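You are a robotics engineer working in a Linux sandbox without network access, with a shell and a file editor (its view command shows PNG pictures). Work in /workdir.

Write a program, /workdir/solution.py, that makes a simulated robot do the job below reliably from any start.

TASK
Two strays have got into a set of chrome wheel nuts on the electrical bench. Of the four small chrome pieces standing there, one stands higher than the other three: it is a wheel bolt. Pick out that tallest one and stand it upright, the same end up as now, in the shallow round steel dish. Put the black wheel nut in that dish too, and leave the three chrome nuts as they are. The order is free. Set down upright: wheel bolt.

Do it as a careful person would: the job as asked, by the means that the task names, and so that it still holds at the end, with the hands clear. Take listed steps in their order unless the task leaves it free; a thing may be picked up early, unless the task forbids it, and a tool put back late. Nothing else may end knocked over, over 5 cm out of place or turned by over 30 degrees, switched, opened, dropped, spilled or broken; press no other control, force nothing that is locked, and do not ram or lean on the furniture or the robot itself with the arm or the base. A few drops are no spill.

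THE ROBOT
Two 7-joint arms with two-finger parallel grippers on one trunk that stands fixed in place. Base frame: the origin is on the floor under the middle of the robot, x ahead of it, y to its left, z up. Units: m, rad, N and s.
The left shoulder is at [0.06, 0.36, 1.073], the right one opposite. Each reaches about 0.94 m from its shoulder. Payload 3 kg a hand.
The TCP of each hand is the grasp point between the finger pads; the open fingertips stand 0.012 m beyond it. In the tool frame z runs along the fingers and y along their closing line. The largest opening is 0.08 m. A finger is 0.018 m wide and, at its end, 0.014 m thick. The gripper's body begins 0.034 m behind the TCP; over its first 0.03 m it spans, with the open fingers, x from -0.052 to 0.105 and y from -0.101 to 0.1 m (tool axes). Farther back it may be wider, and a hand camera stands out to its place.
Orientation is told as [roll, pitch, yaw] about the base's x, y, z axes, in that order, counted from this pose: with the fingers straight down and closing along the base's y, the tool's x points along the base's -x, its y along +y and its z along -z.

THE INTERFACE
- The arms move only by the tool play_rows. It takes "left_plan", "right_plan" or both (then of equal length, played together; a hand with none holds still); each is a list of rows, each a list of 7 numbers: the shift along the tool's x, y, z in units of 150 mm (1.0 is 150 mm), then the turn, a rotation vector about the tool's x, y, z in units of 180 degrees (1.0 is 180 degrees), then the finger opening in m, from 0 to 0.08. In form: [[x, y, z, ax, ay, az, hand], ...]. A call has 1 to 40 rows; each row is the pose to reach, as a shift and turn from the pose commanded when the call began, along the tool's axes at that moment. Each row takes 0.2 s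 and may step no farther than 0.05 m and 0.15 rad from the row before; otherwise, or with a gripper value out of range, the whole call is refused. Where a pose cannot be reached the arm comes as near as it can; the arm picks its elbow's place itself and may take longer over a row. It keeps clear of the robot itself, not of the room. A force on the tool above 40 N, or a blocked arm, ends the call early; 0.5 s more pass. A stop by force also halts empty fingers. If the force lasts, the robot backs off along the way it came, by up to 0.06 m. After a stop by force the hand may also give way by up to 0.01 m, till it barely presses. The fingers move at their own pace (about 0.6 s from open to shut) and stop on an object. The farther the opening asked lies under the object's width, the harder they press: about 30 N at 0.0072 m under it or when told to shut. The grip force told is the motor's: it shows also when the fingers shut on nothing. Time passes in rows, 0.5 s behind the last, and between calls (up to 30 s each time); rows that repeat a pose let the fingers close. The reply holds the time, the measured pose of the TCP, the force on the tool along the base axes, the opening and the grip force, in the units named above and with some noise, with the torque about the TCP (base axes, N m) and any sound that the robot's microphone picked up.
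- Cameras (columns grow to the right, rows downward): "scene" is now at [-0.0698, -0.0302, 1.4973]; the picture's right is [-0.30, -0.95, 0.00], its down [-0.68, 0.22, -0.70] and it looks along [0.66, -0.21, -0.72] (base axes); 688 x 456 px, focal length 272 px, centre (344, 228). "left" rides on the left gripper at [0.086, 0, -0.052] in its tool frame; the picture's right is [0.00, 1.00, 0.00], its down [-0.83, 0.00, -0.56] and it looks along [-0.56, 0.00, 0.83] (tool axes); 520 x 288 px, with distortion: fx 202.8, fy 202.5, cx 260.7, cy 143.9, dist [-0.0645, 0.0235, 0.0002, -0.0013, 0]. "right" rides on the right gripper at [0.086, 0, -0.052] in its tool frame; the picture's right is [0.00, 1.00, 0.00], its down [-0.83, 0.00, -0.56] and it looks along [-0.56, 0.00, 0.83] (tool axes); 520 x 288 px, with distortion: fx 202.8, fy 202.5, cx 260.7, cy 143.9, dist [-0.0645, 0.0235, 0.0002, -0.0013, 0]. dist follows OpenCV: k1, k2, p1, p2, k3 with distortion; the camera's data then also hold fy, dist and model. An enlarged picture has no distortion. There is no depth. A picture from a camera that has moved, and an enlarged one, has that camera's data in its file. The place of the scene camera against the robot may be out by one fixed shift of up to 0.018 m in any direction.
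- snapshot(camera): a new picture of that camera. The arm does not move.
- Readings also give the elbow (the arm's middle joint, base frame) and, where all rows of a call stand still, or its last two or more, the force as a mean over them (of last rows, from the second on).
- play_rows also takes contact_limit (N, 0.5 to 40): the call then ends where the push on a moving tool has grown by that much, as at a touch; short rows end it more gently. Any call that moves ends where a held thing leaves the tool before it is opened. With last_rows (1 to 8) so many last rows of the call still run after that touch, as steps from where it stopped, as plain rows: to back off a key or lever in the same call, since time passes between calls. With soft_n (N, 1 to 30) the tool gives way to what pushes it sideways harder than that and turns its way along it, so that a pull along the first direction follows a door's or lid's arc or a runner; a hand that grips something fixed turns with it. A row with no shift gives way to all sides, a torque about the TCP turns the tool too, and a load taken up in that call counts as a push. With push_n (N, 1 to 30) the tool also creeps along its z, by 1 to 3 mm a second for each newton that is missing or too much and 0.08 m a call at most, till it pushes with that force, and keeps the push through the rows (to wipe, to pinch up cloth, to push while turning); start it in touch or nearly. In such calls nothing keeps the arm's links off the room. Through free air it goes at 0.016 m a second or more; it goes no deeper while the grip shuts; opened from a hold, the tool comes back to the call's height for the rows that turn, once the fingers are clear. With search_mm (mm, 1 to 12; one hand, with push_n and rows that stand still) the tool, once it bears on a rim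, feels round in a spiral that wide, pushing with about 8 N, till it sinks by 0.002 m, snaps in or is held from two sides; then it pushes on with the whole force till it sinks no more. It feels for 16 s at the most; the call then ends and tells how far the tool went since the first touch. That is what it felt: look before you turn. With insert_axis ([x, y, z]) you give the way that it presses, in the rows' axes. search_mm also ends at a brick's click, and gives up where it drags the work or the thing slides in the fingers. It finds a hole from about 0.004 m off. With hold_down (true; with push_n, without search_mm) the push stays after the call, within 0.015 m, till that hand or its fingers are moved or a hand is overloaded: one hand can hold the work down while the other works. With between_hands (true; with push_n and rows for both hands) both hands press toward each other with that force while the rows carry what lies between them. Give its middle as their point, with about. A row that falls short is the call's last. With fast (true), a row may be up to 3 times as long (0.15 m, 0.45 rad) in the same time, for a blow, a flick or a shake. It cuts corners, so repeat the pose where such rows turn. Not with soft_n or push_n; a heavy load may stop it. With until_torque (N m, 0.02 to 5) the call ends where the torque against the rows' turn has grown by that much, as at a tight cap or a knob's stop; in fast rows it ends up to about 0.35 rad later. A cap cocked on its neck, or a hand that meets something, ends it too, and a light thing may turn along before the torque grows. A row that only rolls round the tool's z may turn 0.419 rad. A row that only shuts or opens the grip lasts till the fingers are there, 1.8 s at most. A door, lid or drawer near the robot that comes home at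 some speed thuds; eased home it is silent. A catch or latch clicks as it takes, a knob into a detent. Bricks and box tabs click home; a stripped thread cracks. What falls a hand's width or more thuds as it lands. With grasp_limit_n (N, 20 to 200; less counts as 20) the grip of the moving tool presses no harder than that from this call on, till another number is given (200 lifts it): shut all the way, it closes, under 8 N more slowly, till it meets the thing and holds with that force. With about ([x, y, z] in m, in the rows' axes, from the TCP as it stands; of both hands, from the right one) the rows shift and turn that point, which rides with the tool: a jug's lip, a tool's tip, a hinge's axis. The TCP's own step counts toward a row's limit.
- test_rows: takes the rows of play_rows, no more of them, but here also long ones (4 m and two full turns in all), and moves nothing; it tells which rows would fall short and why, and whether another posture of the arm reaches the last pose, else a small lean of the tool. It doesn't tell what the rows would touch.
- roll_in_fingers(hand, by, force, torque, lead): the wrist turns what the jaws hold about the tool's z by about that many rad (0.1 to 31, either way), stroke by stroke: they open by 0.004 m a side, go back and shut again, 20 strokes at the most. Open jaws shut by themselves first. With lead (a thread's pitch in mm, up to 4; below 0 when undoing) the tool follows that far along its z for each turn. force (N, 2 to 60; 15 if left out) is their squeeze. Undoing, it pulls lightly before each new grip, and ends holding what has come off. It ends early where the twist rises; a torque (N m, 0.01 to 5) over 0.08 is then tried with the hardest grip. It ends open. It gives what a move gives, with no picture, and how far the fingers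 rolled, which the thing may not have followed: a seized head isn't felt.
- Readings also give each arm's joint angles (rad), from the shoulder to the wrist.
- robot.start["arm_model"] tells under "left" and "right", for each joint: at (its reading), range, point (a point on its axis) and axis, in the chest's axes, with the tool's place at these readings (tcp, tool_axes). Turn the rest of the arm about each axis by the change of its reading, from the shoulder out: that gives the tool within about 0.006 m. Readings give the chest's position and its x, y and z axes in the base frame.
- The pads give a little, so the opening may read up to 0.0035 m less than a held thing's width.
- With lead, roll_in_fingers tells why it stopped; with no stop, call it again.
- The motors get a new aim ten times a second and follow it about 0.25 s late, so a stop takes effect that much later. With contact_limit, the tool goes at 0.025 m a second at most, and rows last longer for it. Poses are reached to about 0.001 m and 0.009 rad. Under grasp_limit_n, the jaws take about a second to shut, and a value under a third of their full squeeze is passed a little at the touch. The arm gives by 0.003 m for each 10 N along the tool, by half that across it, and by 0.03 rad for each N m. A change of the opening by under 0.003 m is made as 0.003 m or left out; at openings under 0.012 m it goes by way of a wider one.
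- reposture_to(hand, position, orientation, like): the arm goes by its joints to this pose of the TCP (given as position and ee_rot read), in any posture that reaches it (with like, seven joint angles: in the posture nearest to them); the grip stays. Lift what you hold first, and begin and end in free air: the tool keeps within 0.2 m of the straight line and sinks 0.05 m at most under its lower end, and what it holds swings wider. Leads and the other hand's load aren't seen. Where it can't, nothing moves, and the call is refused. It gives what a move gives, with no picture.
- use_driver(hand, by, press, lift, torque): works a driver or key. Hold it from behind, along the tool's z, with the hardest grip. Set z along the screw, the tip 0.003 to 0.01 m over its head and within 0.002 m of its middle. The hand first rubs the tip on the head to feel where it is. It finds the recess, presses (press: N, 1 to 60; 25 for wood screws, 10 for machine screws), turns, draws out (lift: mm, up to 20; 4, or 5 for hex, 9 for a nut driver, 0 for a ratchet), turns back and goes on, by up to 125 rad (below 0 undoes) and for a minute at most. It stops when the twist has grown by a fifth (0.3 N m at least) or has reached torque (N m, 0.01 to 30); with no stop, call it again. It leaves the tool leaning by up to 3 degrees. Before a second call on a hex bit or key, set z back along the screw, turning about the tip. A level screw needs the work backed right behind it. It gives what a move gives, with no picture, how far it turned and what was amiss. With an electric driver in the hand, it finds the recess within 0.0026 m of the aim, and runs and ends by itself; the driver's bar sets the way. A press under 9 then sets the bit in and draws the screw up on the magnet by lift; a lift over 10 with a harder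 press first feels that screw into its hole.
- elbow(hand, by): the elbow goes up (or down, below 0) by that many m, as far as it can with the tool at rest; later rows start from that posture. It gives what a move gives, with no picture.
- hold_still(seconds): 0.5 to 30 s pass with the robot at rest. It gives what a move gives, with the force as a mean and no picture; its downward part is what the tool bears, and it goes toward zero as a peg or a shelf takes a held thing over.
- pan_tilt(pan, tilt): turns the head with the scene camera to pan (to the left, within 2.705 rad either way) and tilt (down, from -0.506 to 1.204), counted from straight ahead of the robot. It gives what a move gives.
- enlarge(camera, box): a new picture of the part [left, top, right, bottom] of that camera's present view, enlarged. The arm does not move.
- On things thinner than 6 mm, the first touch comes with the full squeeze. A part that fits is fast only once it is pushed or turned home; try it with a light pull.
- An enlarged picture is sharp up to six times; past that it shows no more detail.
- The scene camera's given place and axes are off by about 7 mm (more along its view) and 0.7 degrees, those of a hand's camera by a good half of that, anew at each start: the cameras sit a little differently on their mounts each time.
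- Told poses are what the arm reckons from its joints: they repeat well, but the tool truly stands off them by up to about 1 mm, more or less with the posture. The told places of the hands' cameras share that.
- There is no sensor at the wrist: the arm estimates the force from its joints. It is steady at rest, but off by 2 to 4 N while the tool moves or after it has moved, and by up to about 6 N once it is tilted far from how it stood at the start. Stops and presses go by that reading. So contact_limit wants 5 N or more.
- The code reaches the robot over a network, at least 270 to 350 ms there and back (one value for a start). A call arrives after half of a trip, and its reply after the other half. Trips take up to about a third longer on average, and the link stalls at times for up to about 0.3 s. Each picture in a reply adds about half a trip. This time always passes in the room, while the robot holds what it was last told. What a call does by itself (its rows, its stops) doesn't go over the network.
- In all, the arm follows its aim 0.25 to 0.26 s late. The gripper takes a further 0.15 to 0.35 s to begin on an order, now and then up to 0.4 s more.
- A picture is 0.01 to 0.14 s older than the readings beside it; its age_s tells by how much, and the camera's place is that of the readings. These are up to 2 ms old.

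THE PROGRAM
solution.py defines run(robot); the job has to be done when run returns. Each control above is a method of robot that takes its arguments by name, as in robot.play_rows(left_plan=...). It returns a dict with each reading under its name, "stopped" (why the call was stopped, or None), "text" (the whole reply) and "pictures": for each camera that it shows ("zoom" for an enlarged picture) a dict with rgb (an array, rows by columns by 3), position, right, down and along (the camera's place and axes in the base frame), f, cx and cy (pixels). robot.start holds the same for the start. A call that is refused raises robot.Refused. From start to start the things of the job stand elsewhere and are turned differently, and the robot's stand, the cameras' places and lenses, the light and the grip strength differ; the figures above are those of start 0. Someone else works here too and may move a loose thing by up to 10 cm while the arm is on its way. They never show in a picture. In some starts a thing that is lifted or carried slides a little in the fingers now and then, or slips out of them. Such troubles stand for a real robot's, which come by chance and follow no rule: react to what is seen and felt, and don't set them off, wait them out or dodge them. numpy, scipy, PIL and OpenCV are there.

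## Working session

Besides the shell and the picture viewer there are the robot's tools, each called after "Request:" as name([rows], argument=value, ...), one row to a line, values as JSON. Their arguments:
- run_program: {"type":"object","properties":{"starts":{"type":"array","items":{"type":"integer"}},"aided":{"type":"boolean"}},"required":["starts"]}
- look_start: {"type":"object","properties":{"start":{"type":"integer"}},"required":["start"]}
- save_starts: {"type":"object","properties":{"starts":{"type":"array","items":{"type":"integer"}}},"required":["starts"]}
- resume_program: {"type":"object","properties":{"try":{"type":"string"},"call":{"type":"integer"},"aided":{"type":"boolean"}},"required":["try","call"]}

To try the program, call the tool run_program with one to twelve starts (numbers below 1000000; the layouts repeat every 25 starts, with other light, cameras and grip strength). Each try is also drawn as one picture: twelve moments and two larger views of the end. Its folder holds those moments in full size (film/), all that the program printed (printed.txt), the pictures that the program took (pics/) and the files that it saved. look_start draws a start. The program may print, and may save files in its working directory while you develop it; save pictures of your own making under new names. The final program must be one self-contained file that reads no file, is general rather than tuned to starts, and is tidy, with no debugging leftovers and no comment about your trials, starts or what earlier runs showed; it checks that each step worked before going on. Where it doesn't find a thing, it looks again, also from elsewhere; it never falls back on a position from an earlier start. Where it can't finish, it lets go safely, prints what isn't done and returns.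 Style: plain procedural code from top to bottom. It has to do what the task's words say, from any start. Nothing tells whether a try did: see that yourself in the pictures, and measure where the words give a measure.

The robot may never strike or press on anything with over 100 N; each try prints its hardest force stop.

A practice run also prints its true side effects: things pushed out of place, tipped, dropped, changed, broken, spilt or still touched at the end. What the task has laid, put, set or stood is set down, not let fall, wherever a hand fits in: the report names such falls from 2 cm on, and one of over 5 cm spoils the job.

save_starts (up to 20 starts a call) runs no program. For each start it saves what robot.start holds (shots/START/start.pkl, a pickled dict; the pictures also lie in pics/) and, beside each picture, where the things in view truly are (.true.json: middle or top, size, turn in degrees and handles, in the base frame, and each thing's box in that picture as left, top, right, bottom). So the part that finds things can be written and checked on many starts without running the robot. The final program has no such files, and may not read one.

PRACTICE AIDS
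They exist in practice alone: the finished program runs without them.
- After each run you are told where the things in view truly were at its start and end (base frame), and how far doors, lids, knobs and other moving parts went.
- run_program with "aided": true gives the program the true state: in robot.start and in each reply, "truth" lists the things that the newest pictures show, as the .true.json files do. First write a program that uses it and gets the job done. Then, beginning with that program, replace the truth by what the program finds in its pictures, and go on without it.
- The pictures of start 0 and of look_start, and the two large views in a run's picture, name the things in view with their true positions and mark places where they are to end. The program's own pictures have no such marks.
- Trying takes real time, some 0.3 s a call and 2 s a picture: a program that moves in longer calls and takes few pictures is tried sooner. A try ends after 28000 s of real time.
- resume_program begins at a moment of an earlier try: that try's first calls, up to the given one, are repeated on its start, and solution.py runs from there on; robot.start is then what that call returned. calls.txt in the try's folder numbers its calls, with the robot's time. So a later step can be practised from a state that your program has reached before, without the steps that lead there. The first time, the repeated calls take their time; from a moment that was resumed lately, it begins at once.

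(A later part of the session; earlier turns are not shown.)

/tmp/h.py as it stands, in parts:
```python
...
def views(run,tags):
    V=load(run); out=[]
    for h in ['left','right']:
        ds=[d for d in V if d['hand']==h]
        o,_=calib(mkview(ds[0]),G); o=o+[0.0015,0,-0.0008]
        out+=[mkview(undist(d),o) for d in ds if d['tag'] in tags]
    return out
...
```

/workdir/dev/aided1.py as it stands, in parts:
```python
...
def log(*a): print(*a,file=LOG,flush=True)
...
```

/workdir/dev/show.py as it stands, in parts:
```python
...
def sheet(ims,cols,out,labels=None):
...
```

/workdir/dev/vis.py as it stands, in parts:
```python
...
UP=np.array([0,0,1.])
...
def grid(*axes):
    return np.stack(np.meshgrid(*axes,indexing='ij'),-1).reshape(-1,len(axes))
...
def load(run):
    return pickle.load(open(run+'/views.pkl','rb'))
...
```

```bash
cd /workdir && cat dev/aided1.py && cat dev/show.py && cat /tmp/h.py && cat /tmp/sum.py
```

```text
import numpy as np, cv2, pickle, json
from scipy.spatial.transform import Rotation as Rot
DOWN=np.diag([-1.,1.,-1.])
SIDE={'left':1,'right':-1}
LOG=open('log.txt','w')
def log(*a): print(*a,file=LOG,flush=True)
S={}
def frame(head,lean):
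    return Rot.from_euler('yz',[-lean,head]).as_matrix()@DOWN
def pose(h):
    r=S['r']
    return np.array(r[h+'_position'],float), Rot.from_euler('xyz',r[h+'_ee_rot']).as_matrix()@DOWN
def coords(h):
    p,R=pose(h); s=SIDE[h]
    head=np.arctan2(-R[0,1],R[1,1]); head=s*((s*head+4.6)%(2*np.pi)-4.6)
    lean=np.arctan2(R[0,2]*np.cos(head)+R[1,2]*np.sin(head),-R[2,2])
    return np.r_[p,head,lean]
def go(robot,h,way,gap,step=0.035,**k):
    q=coords(h); path=[]
    for w in way:
        w=np.array(w,float); d=w-q
        n=int(max(1,np.ceil(np.linalg.norm(d[:3])/step),np.ceil(np.hypot(d[3],d[4])/0.12)))
        path+=[q+d*i/n for i in range(1,n+1)]; q=w
    while path:
        p0,R0=pose(h)
        rows=[list(R0.T@(w[:3]-p0)/0.15)+list(Rot.from_matrix(R0.T@frame(w[3],w[4])).as_rotvec()/np.pi)+[gap] for w in path[:20]]
        path=path[20:]
        r=S['r']=robot.play_rows(**{h+'_plan':rows},**k)
        if r['stopped']: log('STOP',r['stopped']); break
    log(r['clock'],'go',h,np.round(q,3),'err',np.round(coords(h)-q,4),r[h+'_finger_gap'],r[h+'_wrist_force'],r[h+'_joint angles'])
    ex=[k for k in r if k not in robot.start and 'joints allow' not in k]
    if ex: log('EXTRA',[(k,r[k]) for k in ex])
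    return r['stopped']
def grip(robot,h,gap):
    r=S['r']=robot.play_rows(**{h+'_plan':[[0,0,0,0,0,0,gap]]*2})
    log('grip',gap,r[h+'_finger_gap'],r[h+'_finger_force'],r['stopped'])
    return r[h+'_finger_gap']
VIEWS=[]
def keep(h,z,name,tag):
    c=dict(z['pictures'][name]); c.pop('rgb')
    n=len(VIEWS)
    VIEWS.append(dict(tag=tag,hand=h,cam=c,pose=pose(h),gap=S['r'][h+'_finger_gap'],truth=z['truth'],rgb=z['pictures'][name]['rgb']))
    pickle.dump(VIEWS,open('views.pkl','wb'))
    for t in z['truth']:
        if t['name'] in('wheel bolt','black wheel nut','top dish'):
            new=(t.get('centre',t.get('top')),t.get('tilt'),t.get('yaw'))
            if S.get(t['name'])!=new: log('   truth',tag,t['name'],new)
            S[t['name']]=new
def snap(robot,h,tag):
    keep(h,robot.snapshot(camera=h),h,tag)
def zoom(robot,h,box,tag):
    keep(h,robot.enlarge(camera=h,box=box),'zoom',tag)
def zoom_at(robot,h,P,w,tag):
    p,R=pose(h); d=R.T@(np.array(P)-p)-[0.086,0,-0.052]
    Z=d@[-.56,0,.83]; u=260+200*d[1]/Z; v=144+200*(d@[-.83,0,-.56])/Z; hh=int(w*288/520)
    x=int(np.clip(u-w/2,0,520-w)); y=int(np.clip(v-hh/2,0,288-hh))
    zoom(robot,h,[x,y,x+w,y+hh],tag)
def wrist(h,p,head,lean):
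    z=frame(head,lean)[:,2]; d=np.array(p)-0.207*z-[0.06,0.36*SIDE[h],1.073]
    a=d@z
    return np.hypot(a,np.sqrt(d@d-a*a)-0.088)
def radial(h,p): return np.arctan2(p[1]-0.36*SIDE[h],p[0]-0.06)-np.pi*SIDE[h]
def run(robot):
    S['r']=robot.start
    for h in SIDE:
        s=SIDE[h]
        go(robot,h,[[0.56,0.17*s,1.13,0,0.2]],0.08)
        zoom(robot,h,[130,150,390,288],'fingers')
        snap(robot,h,'front')
        zoom(robot,h,[40,70,280,204],'frontz'); zoom(robot,h,[240,70,480,204],'frontz')
        go(robot,h,[[0.6,0.28*s,1.15,-np.pi*s,-0.2],[0.76,0.28*s,1.12,-np.pi*s,-0.6]],0.08)
        snap(robot,h,'top'); zoom(robot,h,[110,50,410,216],'topz')
        go(robot,h,[[0.80,0.05*s,1.12,-np.pi*s-0.2*s,-0.6]],0.08)
        snap(robot,h,'top'); zoom(robot,h,[110,50,410,216],'topz')
        go(robot,h,[[0.55,0.42*s,1.18,-np.pi*s,-0.3]],0.08)
    for name,gz,half,sgn in [('black wheel nut',0.025,0.015,1),('wheel bolt',0.038,0.024,-1)]:
        P=np.array(S[name][0]); D=np.array(S['top dish'][0])
        opts=[]
        for h in SIDE:
            a=radial(h,D); spot=D+np.array([np.cos(a),np.sin(a),0])*(0.02 if sgn>0 else 0.003)+np.array([-np.sin(a),np.cos(a),0])*(0.012 if sgn>0 else -0.021)+[0,0,gz]
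            for lean in np.radians(np.arange(-20,-60,-5)):
                if max(wrist(h,spot,a,lean),wrist(h,P,radial(h,P),lean))<0.712: opts.append((-lean,wrist(h,P,radial(h,P),lean),h,spot-D,lean)); break
        _,_,h,off,lean=min(opts,key=lambda o:o[:2]); s=SIDE[h]
        log('PLAN',name,h,lean)
        for it in range(3):
            P=np.array(S[name][0]); a=radial(h,P); G=np.r_[P[:2],0.86+gz,a,lean]; up=np.array([0,0,1.,0,0])
            go(robot,h,([G+0.16*up] if it==0 else [])+[G+0.07*up],0.045)
            snap(robot,h,'hover'); zoom_at(robot,h,P,130,'hoverz')
            if np.linalg.norm(np.array(S[name][0])-P)<0.002: break
        go(robot,h,[G],0.045,step=0.015,contact_limit=12)
        zoom_at(robot,h,P,170,'atz')
        grip(robot,h,0)
        zoom_at(robot,h,P,170,'gripz')
        st=go(robot,h,[G+0.085*up],0,step=0.02)
        zoom_at(robot,h,pose(h)[0]-[0,0,0.01],170,'liftz')
        for it in range(3):
            D=np.array(S['top dish'][0]); Q=np.r_[D+off,radial(h,D),lean]
            if not st: st=go(robot,h,[Q+0.07*up],0,step=0.02)
            snap(robot,h,'over'); zoom_at(robot,h,pose(h)[0]-[0,0,0.01],170,'overz')
            if np.linalg.norm(np.array(S['top dish'][0])-D)<0.002: break
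        if not st: st=go(robot,h,[Q+0.012*up],0,step=0.012,contact_limit=8)
        if not st:
            zoom_at(robot,h,pose(h)[0]-[0,0,0.01],170,'lowz')
            go(robot,h,[Q-0.004*up],0,step=0.001,contact_limit=5)
        grip(robot,h,0.034 if sgn>0 else 0.028)
        q=coords(h)
        go(robot,h,[q+0.08*up],0.034 if sgn>0 else 0.028,step=0.015)
        grip(robot,h,0.08)
        snap(robot,h,'after'); zoom_at(robot,h,D,260,'afterz')
        go(robot,h,[q+0.16*up,[0.55,0.42*s,1.18,-np.pi*s,-0.3]],0.08)
    keep(h,robot.snapshot(camera='scene'),'scene','end')
import sys,pickle,cv2,numpy as np
def sheet(ims,cols,out,labels=None):
    h=max(i.shape[0] for i in ims); w=max(i.shape[1] for i in ims)
    W=np.zeros((h*((len(ims)+cols-1)//cols),w*cols,3),np.uint8)
    for k,i in enumerate(ims):
        if i.ndim==2: i=np.dstack([i]*3)
        i=np.ascontiguousarray(i).copy()
        if labels: cv2.putText(i,labels[k],(3,12),0,0.4,(255,255,0))
        W[k//cols*h:k//cols*h+i.shape[0],k%cols*w:k%cols*w+i.shape[1]]=i
    cv2.imwrite(out,W[...,::-1])
if __name__=='__main__':
    V=pickle.load(open(sys.argv[1]+'/views.pkl','rb'))
    idx=eval(sys.argv[2])
    sheet([V[i]['rgb'] for i in idx],3,'view/a.png',[f"{i} {V[i]['tag']} {V[i]['hand']}" for i in idx])
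import sys; sys.path.insert(0,'dev')
from vis import *
from show import sheet
from scipy import ndimage as ndi
G,_=pickle.load(open('/tmp/G.pkl','rb'))
def undist(d):
    c=d['cam']
    if 'dist' not in c: return d
    K=np.array([[c['f'],0,c['cx']-.5],[0,c['fy'],c['cy']-.5],[0,0,1]]); K2=np.array([[195,0,259.5],[0,195,143.5],[0,0,1]])
    d=dict(d); d['rgb']=cv2.undistort(d['rgb'],K,c['dist'],None,K2); d['cam']=dict(c,f=195,cx=260,cy=144); return d
def views(run,tags):
    V=load(run); out=[]
    for h in ['left','right']:
        ds=[d for d in V if d['hand']==h]
        o,_=calib(mkview(ds[0]),G); o=o+[0.0015,0,-0.0008]
        out+=[mkview(undist(d),o) for d in ds if d['tag'] in tags]
    return out
def bare(v):
    im=cv2.GaussianBlur(np.log(v['rgb'].astype('f4')+20),(0,0),1.0)
    d=np.abs(im-cv2.GaussianBlur(im,(0,0),2.5)).max(2)
    g=np.hypot(cv2.Sobel(im,-1,1,0),cv2.Sobel(im,-1,0,1)).mean(2)/8
    return g,d
if __name__=='__main__':
    ims=[]
    for run in sys.argv[1:]:
        vs=views(run,('front','frontz','top','topz'))
        for i in [0,1,4,5,6,13]:
            v=vs[i]; g,d=bare(v); print(np.percentile(g,[10,20,30,50]))
            ims+=[v['rgb'],np.clip(g*255/0.03,0,255).astype('u1')]
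    sheet(ims,4,'view/a.png'); im=cv2.imread('view/a.png'); cv2.imwrite('view/a.png',cv2.resize(im,None,fx=.85,fy=.85,interpolation=cv2.INTER_AREA))
import json,pickle,sys,glob,os
for s in sorted(int(x) for x in os.listdir('shots')):
    d=pickle.load(open(f'shots/{s}/start.pkl','rb'))
    print('==',s,d['left_position'],d['left_ee_rot'],d['right_position'],d['right_ee_rot'],d['head pan, tilt'],d['chest position'],d['pictures']['scene']['position'],d['pictures']['scene']['f'], d['pictures']['left']['f'])
    seen={}
    for c in ['scene','left','right']:
        for t in json.load(open(f'shots/{s}/pics/000_{c}.true.json'))['things']:
            k=(t['name'],tuple(t.get('centre',t.get('top'))))
            seen.setdefault(k,[t,''])[1]+=c[0]
    for k,(t,c) in sorted(seen.items()):
        print('   ',k,t.get('size',t),t.get('yaw'),t.get('foot_top_z'),c)
```

```bash
cd /workdir && cat solution.py && python3 dev/show.py runs/007_start28 "range(0,18)" 2>&1 | tail -2; python3 - <<'E'
import pickle
V=pickle.load(open('runs/007_start28/views.pkl','rb'))
print(len(V),[ (v['tag'],v['hand']) for v in V])
E
grep LYING runs/007_*/log.txt | cut -c1-330; nproc
```

```text
import numpy as np, cv2, pickle, json
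from scipy.spatial.transform import Rotation as Rot
DOWN=np.diag([-1.,1.,-1.])
SIDE={'left':1,'right':-1}
LOG=open('log.txt','w')
def log(*a): print(*a,file=LOG,flush=True)
S={}
def frame(head,lean):
    return Rot.from_euler('yz',[-lean,head]).as_matrix()@DOWN
def pose(h):
    r=S['r']
    return np.array(r[h+'_position'],float), Rot.from_euler('xyz',r[h+'_ee_rot']).as_matrix()@DOWN
def coords(h):
    p,R=pose(h); s=SIDE[h]
    head=np.arctan2(-R[0,1],R[1,1]); head=s*((s*head+4.6)%(2*np.pi)-4.6)
    lean=np.arctan2(R[0,2]*np.cos(head)+R[1,2]*np.sin(head),-R[2,2])
    return np.r_[p,head,lean]
def go(robot,h,way,gap,step=0.035,**k):
    q=coords(h); path=[]
    for w in way:
        w=np.array(w,float); d=w-q
        n=int(max(1,np.ceil(np.linalg.norm(d[:3])/step),np.ceil(np.hypot(d[3],d[4])/0.12)))
        path+=[q+d*i/n for i in range(1,n+1)]; q=w
    while path:
        p0,R0=pose(h)
        rows=[list(R0.T@(w[:3]-p0)/0.15)+list(Rot.from_matrix(R0.T@frame(w[3],w[4])).as_rotvec()/np.pi)+[gap] for w in path[:20]]
        path=path[20:]
        r=S['r']=robot.play_rows(**{h+'_plan':rows},**k)
        if r['stopped']: log('STOP',r['stopped']); break
    log(r['clock'],'go',h,np.round(q,3),'err',np.round(coords(h)-q,4),r[h+'_finger_gap'],r[h+'_wrist_force'],r[h+'_joint angles'])
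    ex=[k for k in r if k not in robot.start and 'joints allow' not in k]
    if ex: log('EXTRA',[(k,r[k]) for k in ex])
    return r['stopped']
def grip(robot,h,gap):
    r=S['r']=robot.play_rows(**{h+'_plan':[[0,0,0,0,0,0,gap]]*2})
    log('grip',gap,r[h+'_finger_gap'],r[h+'_finger_force'],r['stopped'])
    return r[h+'_finger_gap']
VIEWS=[]
def keep(h,z,name,tag):
    c=dict(z['pictures'][name]); c.pop('rgb')
    n=len(VIEWS)
    VIEWS.append(dict(tag=tag,hand=h,cam=c,pose=pose(h),gap=S['r'][h+'_finger_gap'],truth=z['truth'],rgb=z['pictures'][name]['rgb']))
    pickle.dump(VIEWS,open('views.pkl','wb'))
    for t in z['truth']:
        if t['name'] in('wheel bolt','black wheel nut','top dish'):
            new=(t.get('centre',t.get('top')),t.get('tilt'),t.get('yaw'))
            if S.get(t['name'])!=new: log('   truth',tag,t['name'],new)
            S[t['name']]=new
def snap(robot,h,tag):
    keep(h,robot.snapshot(camera=h),h,tag)
def zoom(robot,h,box,tag):
    keep(h,robot.enlarge(camera=h,box=box),'zoom',tag)
def zoom_at(robot,h,P,w,tag):
    p,R=pose(h); d=R.T@(np.array(P)-p)-[0.086,0,-0.052]
    Z=d@[-.56,0,.83]; u=260+200*d[1]/Z; v=144+200*(d@[-.83,0,-.56])/Z; hh=int(w*288/520)
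    x=int(np.clip(u-w/2,0,520-w)); y=int(np.clip(v-hh/2,0,288-hh))
    zoom(robot,h,[x,y,x+w,y+hh],tag)
def wrist(h,p,head,lean):
    z=frame(head,lean)[:,2]; d=np.array(p)-0.207*z-[0.06,0.36*SIDE[h],1.073]
    a=d@z
    return np.hypot(a,np.sqrt(d@d-a*a)-0.088)
def radial(h,p): return np.arctan2(p[1]-0.36*SIDE[h],p[0]-0.06)-np.pi*SIDE[h]
def run(robot):
    S['r']=robot.start
    rng=np.random.default_rng(int(robot.start['left_position'][0]*1e4))
    for h in SIDE:
        s=SIDE[h]
        go(robot,h,[[0.55,0.19*s,1.13,0,0.2]],0.08)
        zoom(robot,h,[130,150,390,288],'fingers')
        zoom(robot,h,[20,70,290,220],'frontz'); zoom(robot,h,[230,70,500,220],'frontz')
        go(robot,h,[[0.6,0.25*s,1.15,-np.pi*s,-0.3]],0.08)
        for dx,dy in [(0,0.04),(0,0),(0,-0.04),(-0.04,0)]:
            go(robot,h,[[0.74+dx,(0.19+dy)*s,1.14,-np.pi*s,-0.6]],0.08)
            zoom(robot,h,[70,0,450,210],'stereo')
        go(robot,h,[[0.55,0.42*s,1.18,-np.pi*s,-0.3]],0.08)
    up=np.array([0,0,1.,0,0])
    for name,gz in [('black wheel nut',0.037),('wheel bolt',0.053)]:
        P=np.array(S[name][0]); h='left' if P[1]>0 else 'right'; s=SIDE[h]
        G=np.r_[P[:2],0.86+gz,radial(h,P),-0.45]
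        a=rng.uniform(0,2*np.pi); d=np.array([np.cos(a),np.sin(a),0,0,0])
        if P[0]<0.7: d[0]=abs(d[0])
        go(robot,h,[G+0.16*up,G+0.05*up],0.0)
        snap(robot,h,'x'); P=np.array(S[name][0]); G[:2]=P[:2]
        go(robot,h,[G+0.05*up-0.03*d,G-0.03*d],0.0,step=0.02)
        go(robot,h,[G+0.008*d],0.0,step=0.005)
        go(robot,h,[G+0.15*up],0.08)
        robot.hold_still(seconds=1.5)
        zoom(robot,h,[70,30,450,240],'lying')
        P=np.array(S[name][0]); G[:2]=P[:2]
        log('LYING',[t for t in VIEWS[-1]['truth'] if t['name']==name])
        go(robot,h,[G+0.05*up],0.08)
        zoom_at(robot,h,P,200,'lyingz')
        go(robot,h,[G+0.16*up,[0.55,0.42*s,1.18,-np.pi*s,-0.3]],0.08)
20 [('fingers', 'left'), ('frontz', 'left'), ('frontz', 'left'), ('stereo', 'left'), ('stereo', 'left'), ('stereo', 'left'), ('stereo', 'left'), ('fingers', 'right'), ('frontz', 'right'), ('frontz', 'right'), ('stereo', 'right'), ('stereo', 'right'), ('stereo', 'right'), ('stereo', 'right'), ('x', 'right'), ('lying', 'right'), ('lyingz', 'right'), ('x', 'left'), ('lying', 'left'), ('lyingz', 'left')]
runs/007_start25/log.txt:LYING [{'name': 'black wheel nut', 'centre': [0.787, -0.242, 0.875], 'size': [0.022, 0.019, 0.03], 'yaw': 99.0, 'tilt': 0, 'foot_top_z': [0.86, 0.89]}]
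runs/007_start25/log.txt:LYING [{'name': 'wheel bolt', 'centre': [0.778, -0.02, 0.884], 'size': [0.02, 0.017, 0.048], 'yaw': 174.0, 'tilt': 0, 'foot_top_z': [0.86, 0.908]}]
runs/007_start28/log.txt:LYING [{'name': 'black wheel nut', 'centre': [0.69, -0.27, 0.875], 'size': [0.022, 0.019, 0.03], 'yaw': 4.0, 'tilt': 0, 'foot_top_z': [0.86, 0.89]}]
runs/007_start28/log.txt:LYING [{'name': 'wheel bolt', 'centre': [0.807, 0.077, 0.868], 'size': [0.02, 0.017, 0.048], 'yaw': -71.0, 'tilt': 96, 'foot_top_z': [0.857, 0.879]}]
runs/007_start31/log.txt:LYING [{'name': 'black wheel nut', 'centre': [0.841, -0.003, 0.875], 'size': [0.022, 0.019, 0.03], 'yaw': 143.0, 'tilt': 0, 'foot_top_z': [0.86, 0.89]}]
runs/007_start31/log.txt:LYING [{'name': 'wheel bolt', 'centre': [0.844, 0.222, 0.87], 'size': [0.02, 0.017, 0.048], 'yaw': -92.0, 'tilt': 86, 'foot_top_z': [0.856, 0.884]}]
runs/007_start37/log.txt:LYING [{'name': 'black wheel nut', 'centre': [0.685, -0.107, 0.875], 'size': [0.022, 0.019, 0.03], 'yaw': -98.0, 'tilt': 0, 'foot_top_z': [0.86, 0.89]}]
runs/007_start37/log.txt:LYING [{'name': 'wheel bolt', 'centre': [0.642, 0.414, 0.868], 'size': [0.02, 0.017, 0.048], 'yaw': 121.0, 'tilt': 96, 'foot_top_z': [0.853, 0.883]}]
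runs/007_start38/log.txt:LYING [{'name': 'black wheel nut', 'centre': [0.651, -0.304, 0.875], 'size': [0.022, 0.019, 0.03], 'yaw': 158.0, 'tilt': 0, 'foot_top_z': [0.86, 0.89]}]
runs/007_start38/log.txt:LYING [{'name': 'wheel bolt', 'centre': [0.648, -0.153, 0.868], 'size': [0.02, 0.017, 0.048], 'yaw': 47.0, 'tilt': 96, 'foot_top_z': [0.857, 0.879]}]
runs/007_start39/log.txt:LYING [{'name': 'black wheel nut', 'centre': [0.713, -0.059, 0.875], 'size': [0.022, 0.019, 0.03], 'yaw': 38.0, 'tilt': 0, 'foot_top_z': [0.86, 0.89]}]
runs/007_start39/log.txt:LYING [{'name': 'wheel bolt', 'centre': [0.734, 0.075, 0.868], 'size': [0.02, 0.017, 0.048], 'yaw': 14.0, 'tilt': 96, 'foot_top_z': [0.853, 0.883]}]
2
```

View /workdir/view/a.png

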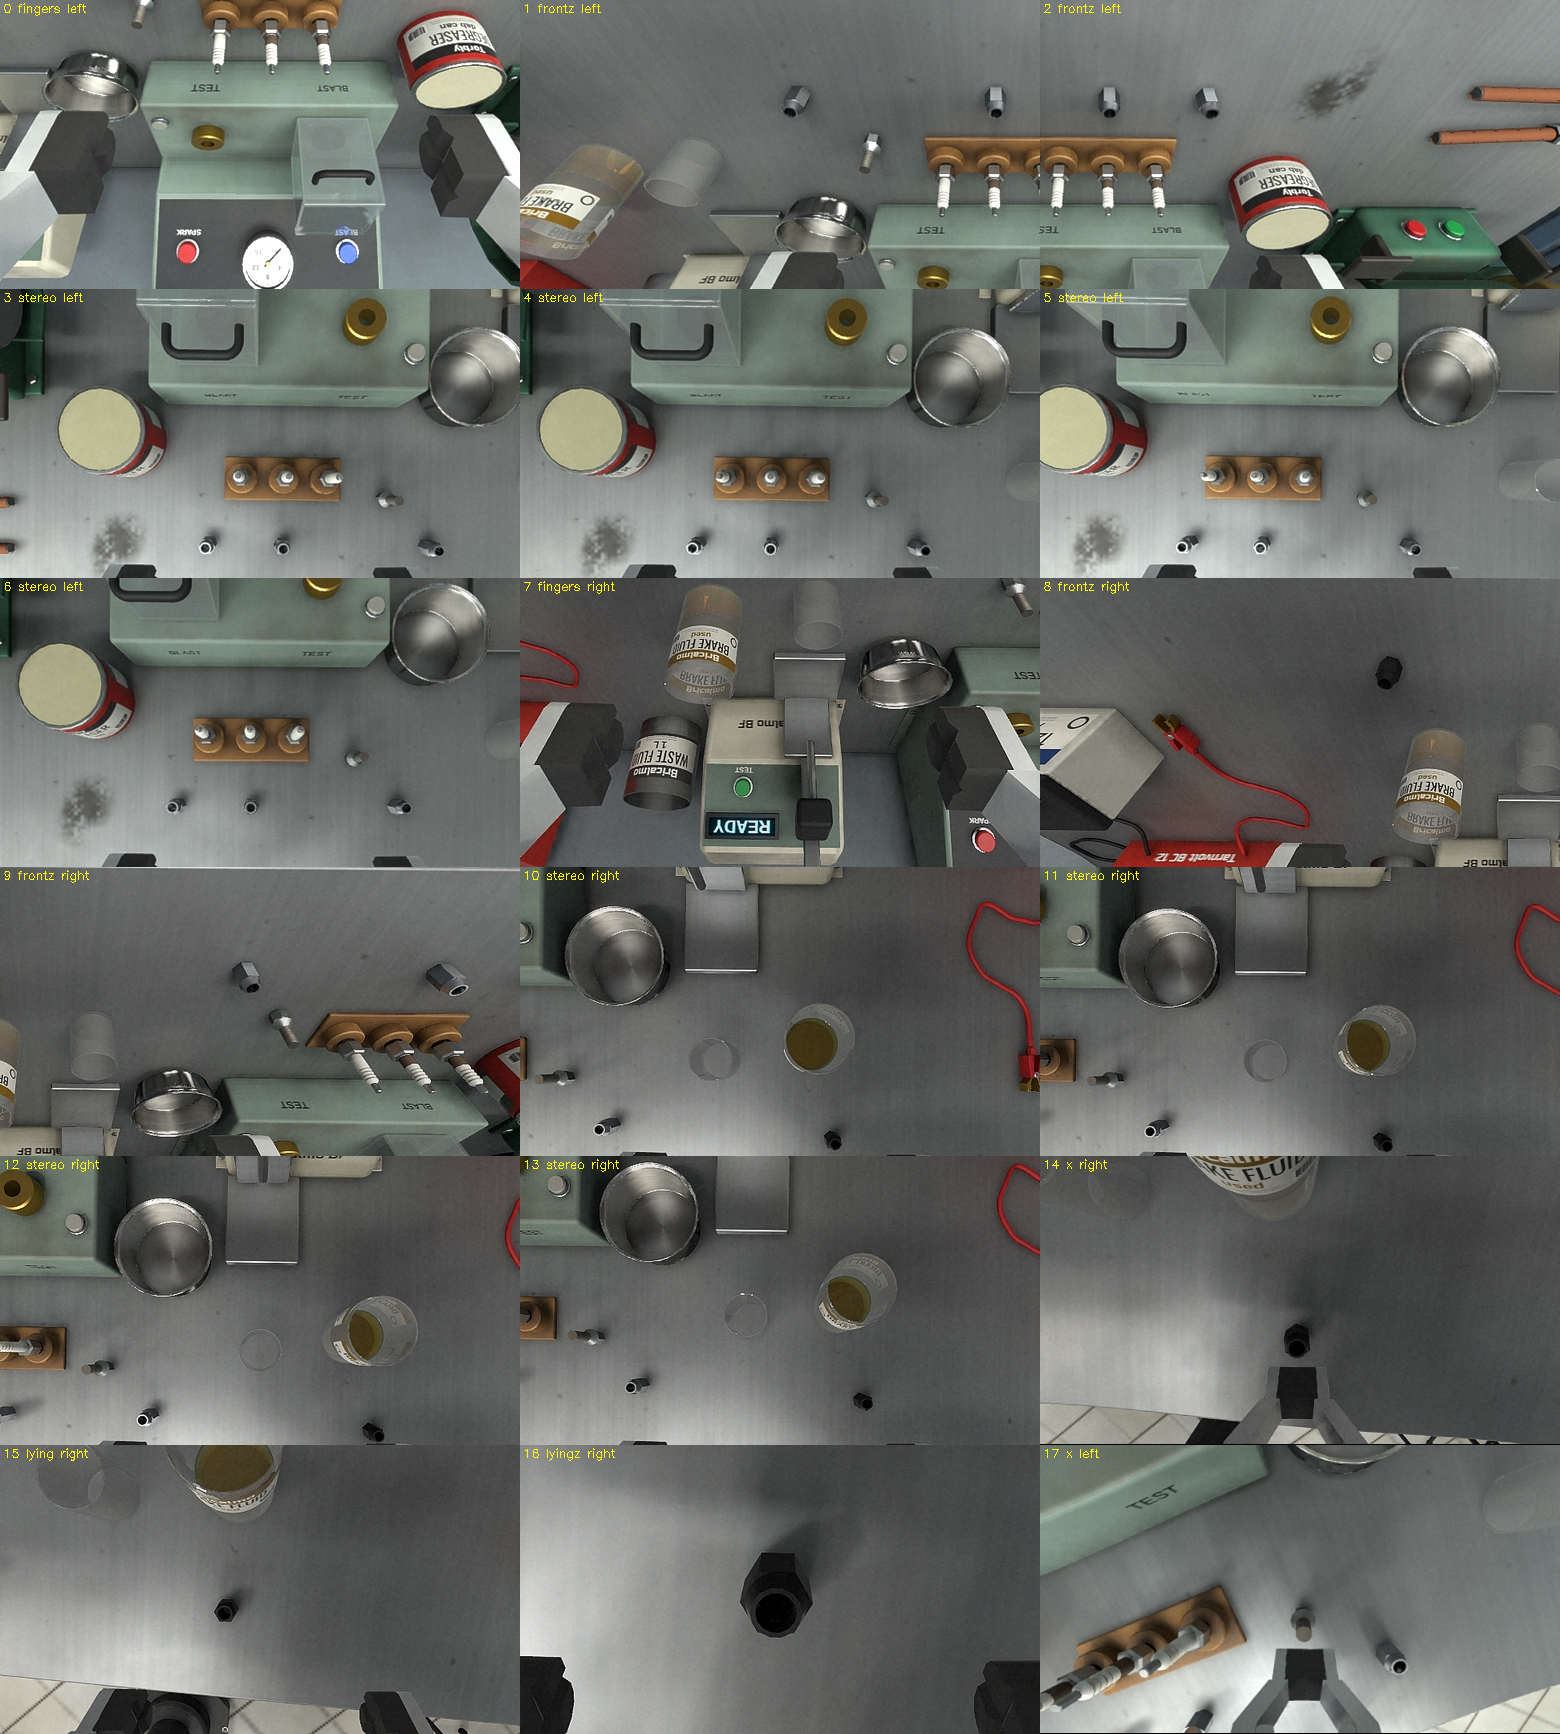

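```bash
cd /workdir && cat > /tmp/st.py <<'E'
import sys,time; sys.path.insert(0,'/tmp')
from h import *
def feat(v):
    im=np.log(v['rgb'].astype('f4')+30)
    return cv2.GaussianBlur(im,(0,0),0.9)-cv2.GaussianBlur(im,(0,0),3)
def sweep(ref,others,zs):
    H,W=ref['rgb'].shape[:2]
    uv=grid(np.arange(H),np.arange(W))[:,::-1]+0.5
    rays=(np.c_[(uv-ref['centre'])/ref['f'],np.ones(len(uv))]@ref['axes']).reshape(H,W,3)
    a=feat(ref); box=lambda x: cv2.GaussianBlur(x,(0,0),2.2)
    aa=box((a*a).sum(2)); noise=np.percentile(aa,25)
    K=lambda v: np.array([[v['f'],0,v['centre'][0]-.5],[0,v['f'],v['centre'][1]-.5],[0,0,1]])
    fs=[feat(o) for o in others]
    vol=[]
    for z in zs:
        tot=0; n=0
        for o,fo in zip(others,fs):
            A=ref['axes'].T@np.linalg.inv(K(ref))
            Hm=K(o)@o['axes']@(np.eye(3)+np.outer(ref['eye']-o['eye'],UP)/(z-ref['eye'][2]))@A
            b=cv2.warpPerspective(fo,Hm,(W,H),flags=cv2.INTER_LINEAR|cv2.WARP_INVERSE_MAP)
            m=cv2.warpPerspective(np.ones((H,W),'f4'),Hm,(W,H),flags=cv2.INTER_LINEAR|cv2.WARP_INVERSE_MAP)
            ab=box((a*b).sum(2)); bb=box((b*b).sum(2))
            tot=tot+2*ab/(aa+bb+noise); n=n+box(m)
        vol.append(tot/np.maximum(n,len(others)-0.6))
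    vol=np.array(vol); k=vol.argmax(0); best=vol.max(0)
    rival=np.where(np.abs(np.arange(len(zs))[:,None,None]-k)*(zs[1]-zs[0])>0.025,vol,-1).max(0)
    z=zs[k]
    P=ref['eye']+rays*((z-ref['eye'][2])/rays[...,2])[...,None]
    return P,best,rival
if __name__=='__main__':
    ims=[]
    for run in sys.argv[1:]:
        vs=views(run,('stereo',)); t=time.time()
        Hm=np.zeros((130,280))
        for g in (vs[:4],vs[4:]):
            P,best,rival=sweep(g[1],[g[0],g[2],g[3]],np.arange(0.84,1.07,0.003))
            ok=(best>0.6)&(best-rival>0.1)
            c=cv2.applyColorMap(np.clip((P[...,2]-0.84)/0.2*255,0,255).astype('u1'),cv2.COLORMAP_TURBO)[...,::-1]*ok[...,None]
            ims+=[g[1]['rgb'],c.astype('u1')]
        print(time.time()-t)
    sheet(ims,4,'view/a.png'); im=cv2.imread('view/a.png'); cv2.imwrite('view/a.png',cv2.resize(im,None,fx=.85,fy=.85,interpolation=cv2.INTER_AREA))
E
python3 /tmp/st.py runs/007_start{25,28,31,37,38,39}
```

```text
3.8349556922912598
3.910835027694702
3.8842952251434326
3.6934456825256348
4.038084983825684
3.942502975463867
```

View /workdir/view/a.png

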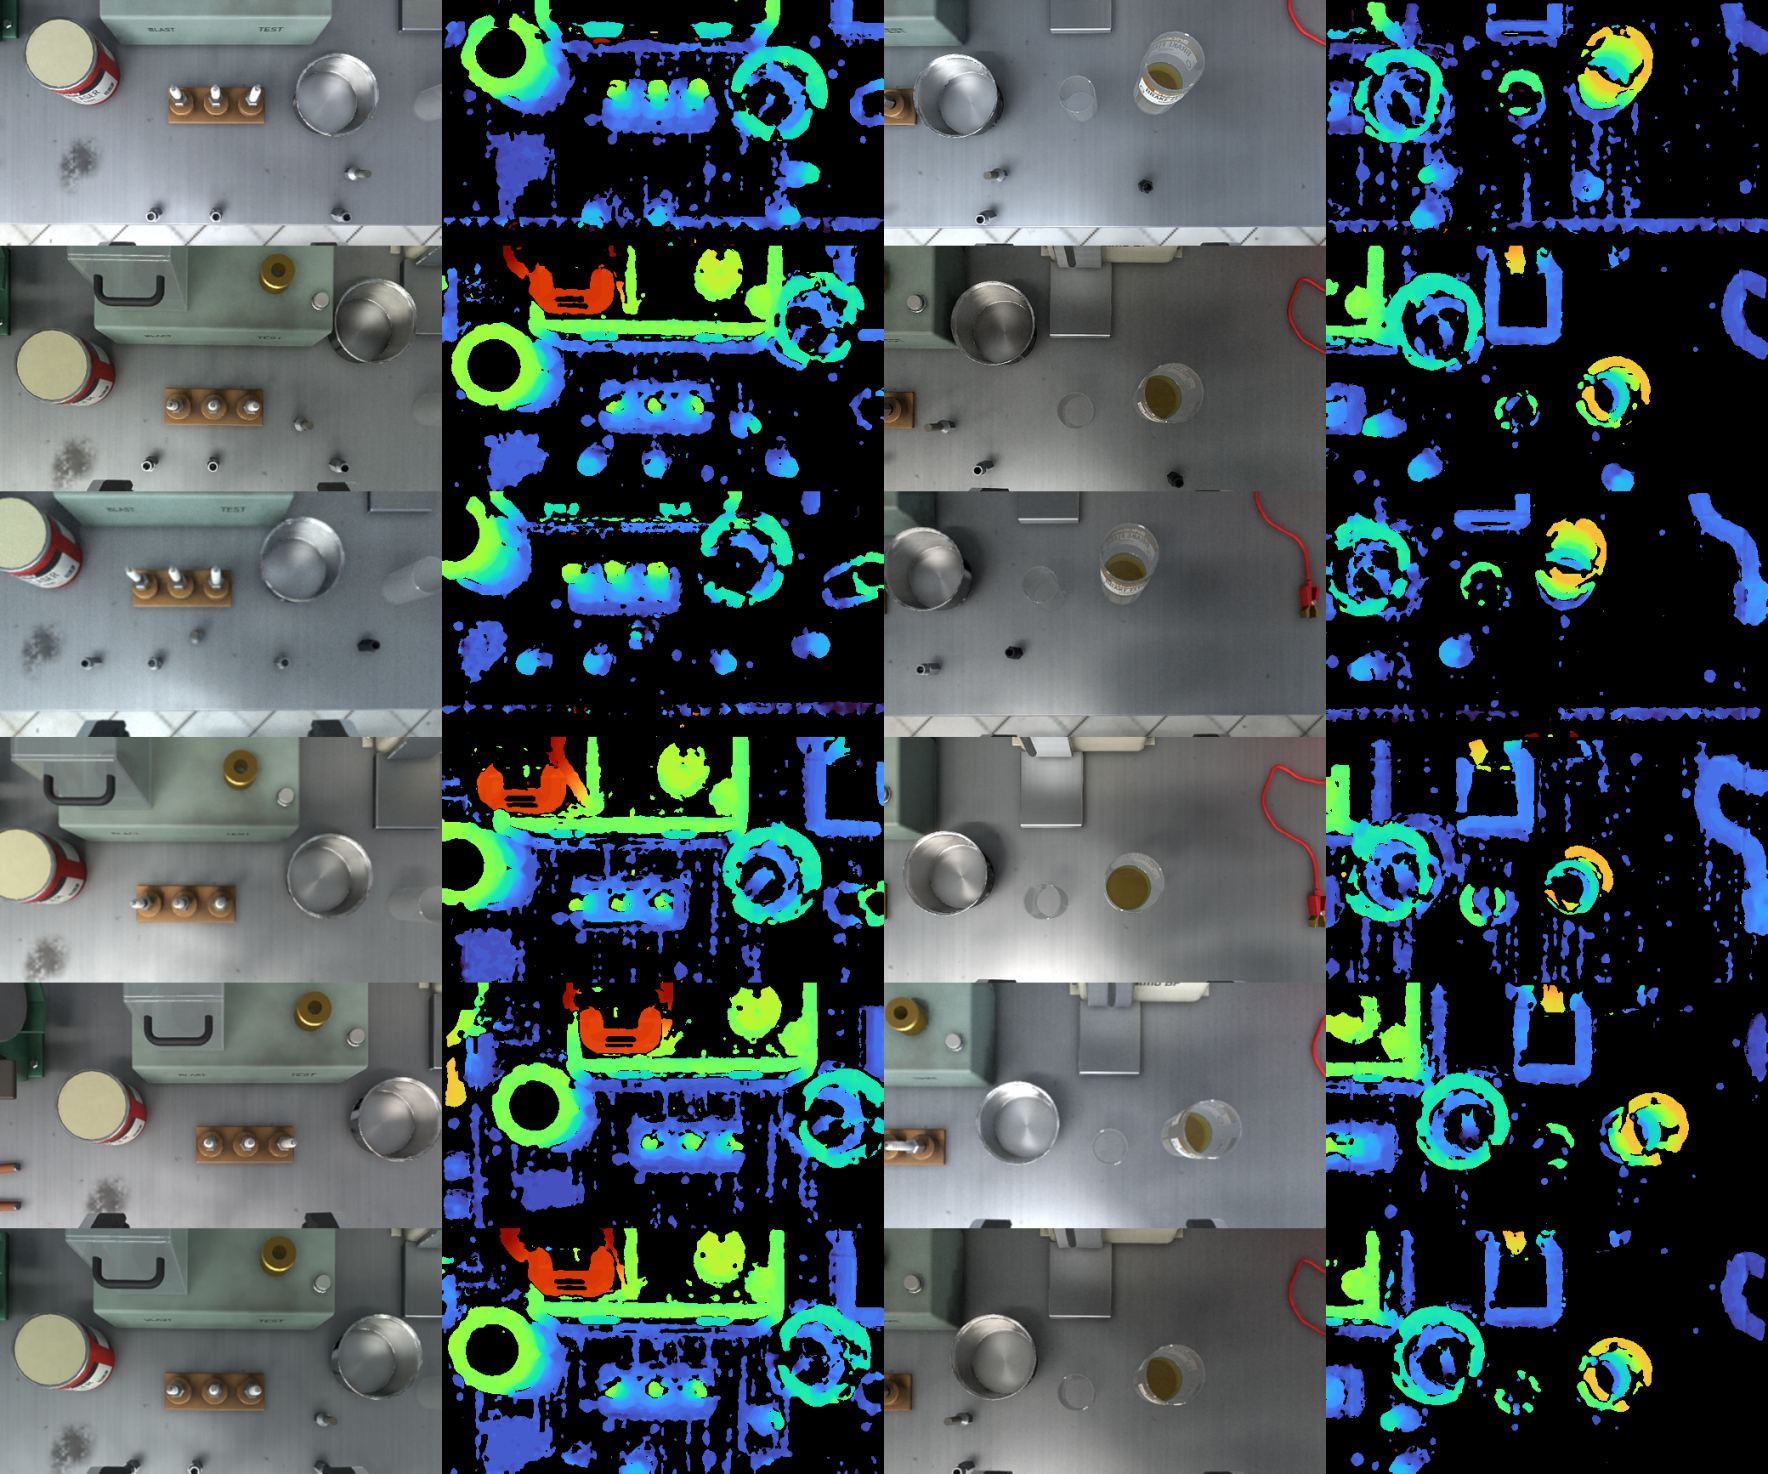

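```bash
cd /workdir && python3 - <<'E'
import sys; sys.path.insert(0,'dev')
from show import sheet
import pickle
ims=[];lab=[]
for r in [28,31,37,38,39]:
    V=pickle.load(open(f'runs/007_start{r}/views.pkl','rb'))
    ims.append(V[-1]['rgb']); lab.append(f'{r} lyingz')
for r in ['005_start2','006_start6','006_start7','006_start10']:
    V=pickle.load(open(f'runs/{r}/views.pkl','rb'))
    for tag in ['liftz','overz','lowz','afterz']:
        c=[v for v in V if v['tag']==tag]
        if c: ims.append(c[-1]['rgb']); lab.append(r+' '+tag)
sheet(ims[:21],3,'view/a.png',lab)
E
grep -h "truth" runs/006_start*/log.txt | grep -v "0\.0\?, " | head -5; for r in 0 3 5 11; do echo == $r; grep -E "truth|STOP|grip" runs/006_start$r/log.txt | cut -c1-120; done
```

```text
   truth fingers wheel bolt ([0.778, -0.02, 0.884], 0, 172.0)
   truth fingers top dish ([0.892, 0.025, 0.874], None, -1.0)
   truth fingers black wheel nut ([0.759, -0.252, 0.875], 0, 100.0)
   truth liftz black wheel nut ([0.761, -0.282, 0.87], 90, -167.0)
   truth gripz wheel bolt ([0.778, -0.02, 0.884], 1, 172.0)
== 0
   truth fingers wheel bolt ([0.778, -0.02, 0.884], 0, 172.0)
   truth fingers top dish ([0.892, 0.025, 0.874], None, -1.0)
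   truth fingers black wheel nut ([0.759, -0.252, 0.875], 0, 100.0)
grip 0 0.021 30.1 None
STOP stopped in row 4 (right hand): the held thing left the tool; the commanded pose is now the measured one
   truth liftz black wheel nut ([0.761, -0.282, 0.87], 90, -167.0)
grip 0.034 0.0339 0.0 None
grip 0.08 0.0798 0.1 None
grip 0 0.0115 30.2 None
   truth gripz wheel bolt ([0.778, -0.02, 0.884], 1, 172.0)
STOP stopped in row 4 (left hand): the held thing left the tool; the commanded pose is now the measured one
   truth liftz wheel bolt ([0.782, -0.018, 0.884], 0, 163.0)
grip 0.028 0.028 0.0 None
grip 0.08 0.0801 0.1 None
== 3
   truth fingers wheel bolt ([0.764, 0.062, 0.884], 0, -74.0)
   truth fingers top dish ([0.914, -0.03, 0.874], None, 86.0)
   truth fingers black wheel nut ([0.683, -0.303, 0.875], 0, -19.0)
grip 0 0.0209 32.8 None
STOP stopped in row 4 (right hand): the held thing left the tool; the commanded pose is now the measured one
   truth liftz black wheel nut ([0.684, -0.308, 0.875], 0, -10.0)
grip 0.034 0.0338 0.0 None
grip 0.08 0.0802 0.1 None
grip 0 0.011 31.4 None
STOP stopped in row 4 (right hand): the held thing left the tool; the commanded pose is now the measured one
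   truth liftz wheel bolt ([0.764, 0.062, 0.884], 0, -82.0)
grip 0.028 0.0281 0.1 None
grip 0.08 0.0798 0.1 None
== 5
   truth fingers wheel bolt ([0.644, -0.071, 0.884], 0, 150.0)
   truth fingers top dish ([0.763, -0.037, 0.874], None, -4.0)
   truth fingers black wheel nut ([0.612, -0.297, 0.875], 0, 144.0)
grip 0 0.0211 21.0 None
STOP stopped in row 4 (right hand): the held thing left the tool; the commanded pose is now the measured one
   truth liftz black wheel nut ([0.61, -0.294, 0.875], 0, 127.0)
grip 0.034 0.034 0.1 None
grip 0.08 0.0801 0.0 None
grip 0 0.0105 20.5 None
   truth gripz wheel bolt ([0.645, -0.071, 0.884], 0, 145.0)
   truth liftz wheel bolt ([0.644, -0.071, 0.97], 0, 145.0)
   truth over wheel bolt ([0.752, -0.018, 0.968], 0, 144.0)
   truth overz wheel bolt ([0.752, -0.019, 0.968], 0, 144.0)
   truth lowz wheel bolt ([0.752, -0.019, 0.911], 0, 144.0)
STOP stopped in row 17 (right hand): the force on the tool changed by as much as was asked; the commanded pose now lies 
grip 0.028 0.0284 0.1 None
grip 0.08 0.0797 0.1 None
   truth after wheel bolt ([0.753, -0.019, 0.898], 0, 145.0)
== 11
   truth fingers wheel bolt ([0.687, 0.246, 0.884], 0, -6.0)
   truth fingers top dish ([0.867, 0.024, 0.874], None, -84.0)
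   truth fingers black wheel nut ([0.684, -0.133, 0.875], 0, 131.0)
grip 0 0.0203 25.2 None
   truth gripz black wheel nut ([0.684, -0.132, 0.875], 0, 132.0)
   truth liftz black wheel nut ([0.685, -0.133, 0.961], 0, 132.0)
STOP stopped in row 6 (left hand): the held thing left the tool; the commanded pose is now the measured one
   truth over black wheel nut ([0.69, -0.103, 0.875], 180, 78.0)
grip 0.034 0.0339 0.1 None
grip 0.08 0.08 0.1 None
grip 0 0.0105 25.0 None
   truth gripz wheel bolt ([0.687, 0.247, 0.884], 0, -10.0)
STOP stopped in row 5 (left hand): the held thing left the tool; the commanded pose is now the measured one
   truth liftz wheel bolt ([0.688, 0.246, 0.884], 0, -16.0)
grip 0.028 0.0281 0.1 None
grip 0.08 0.0796 0.0 None
```

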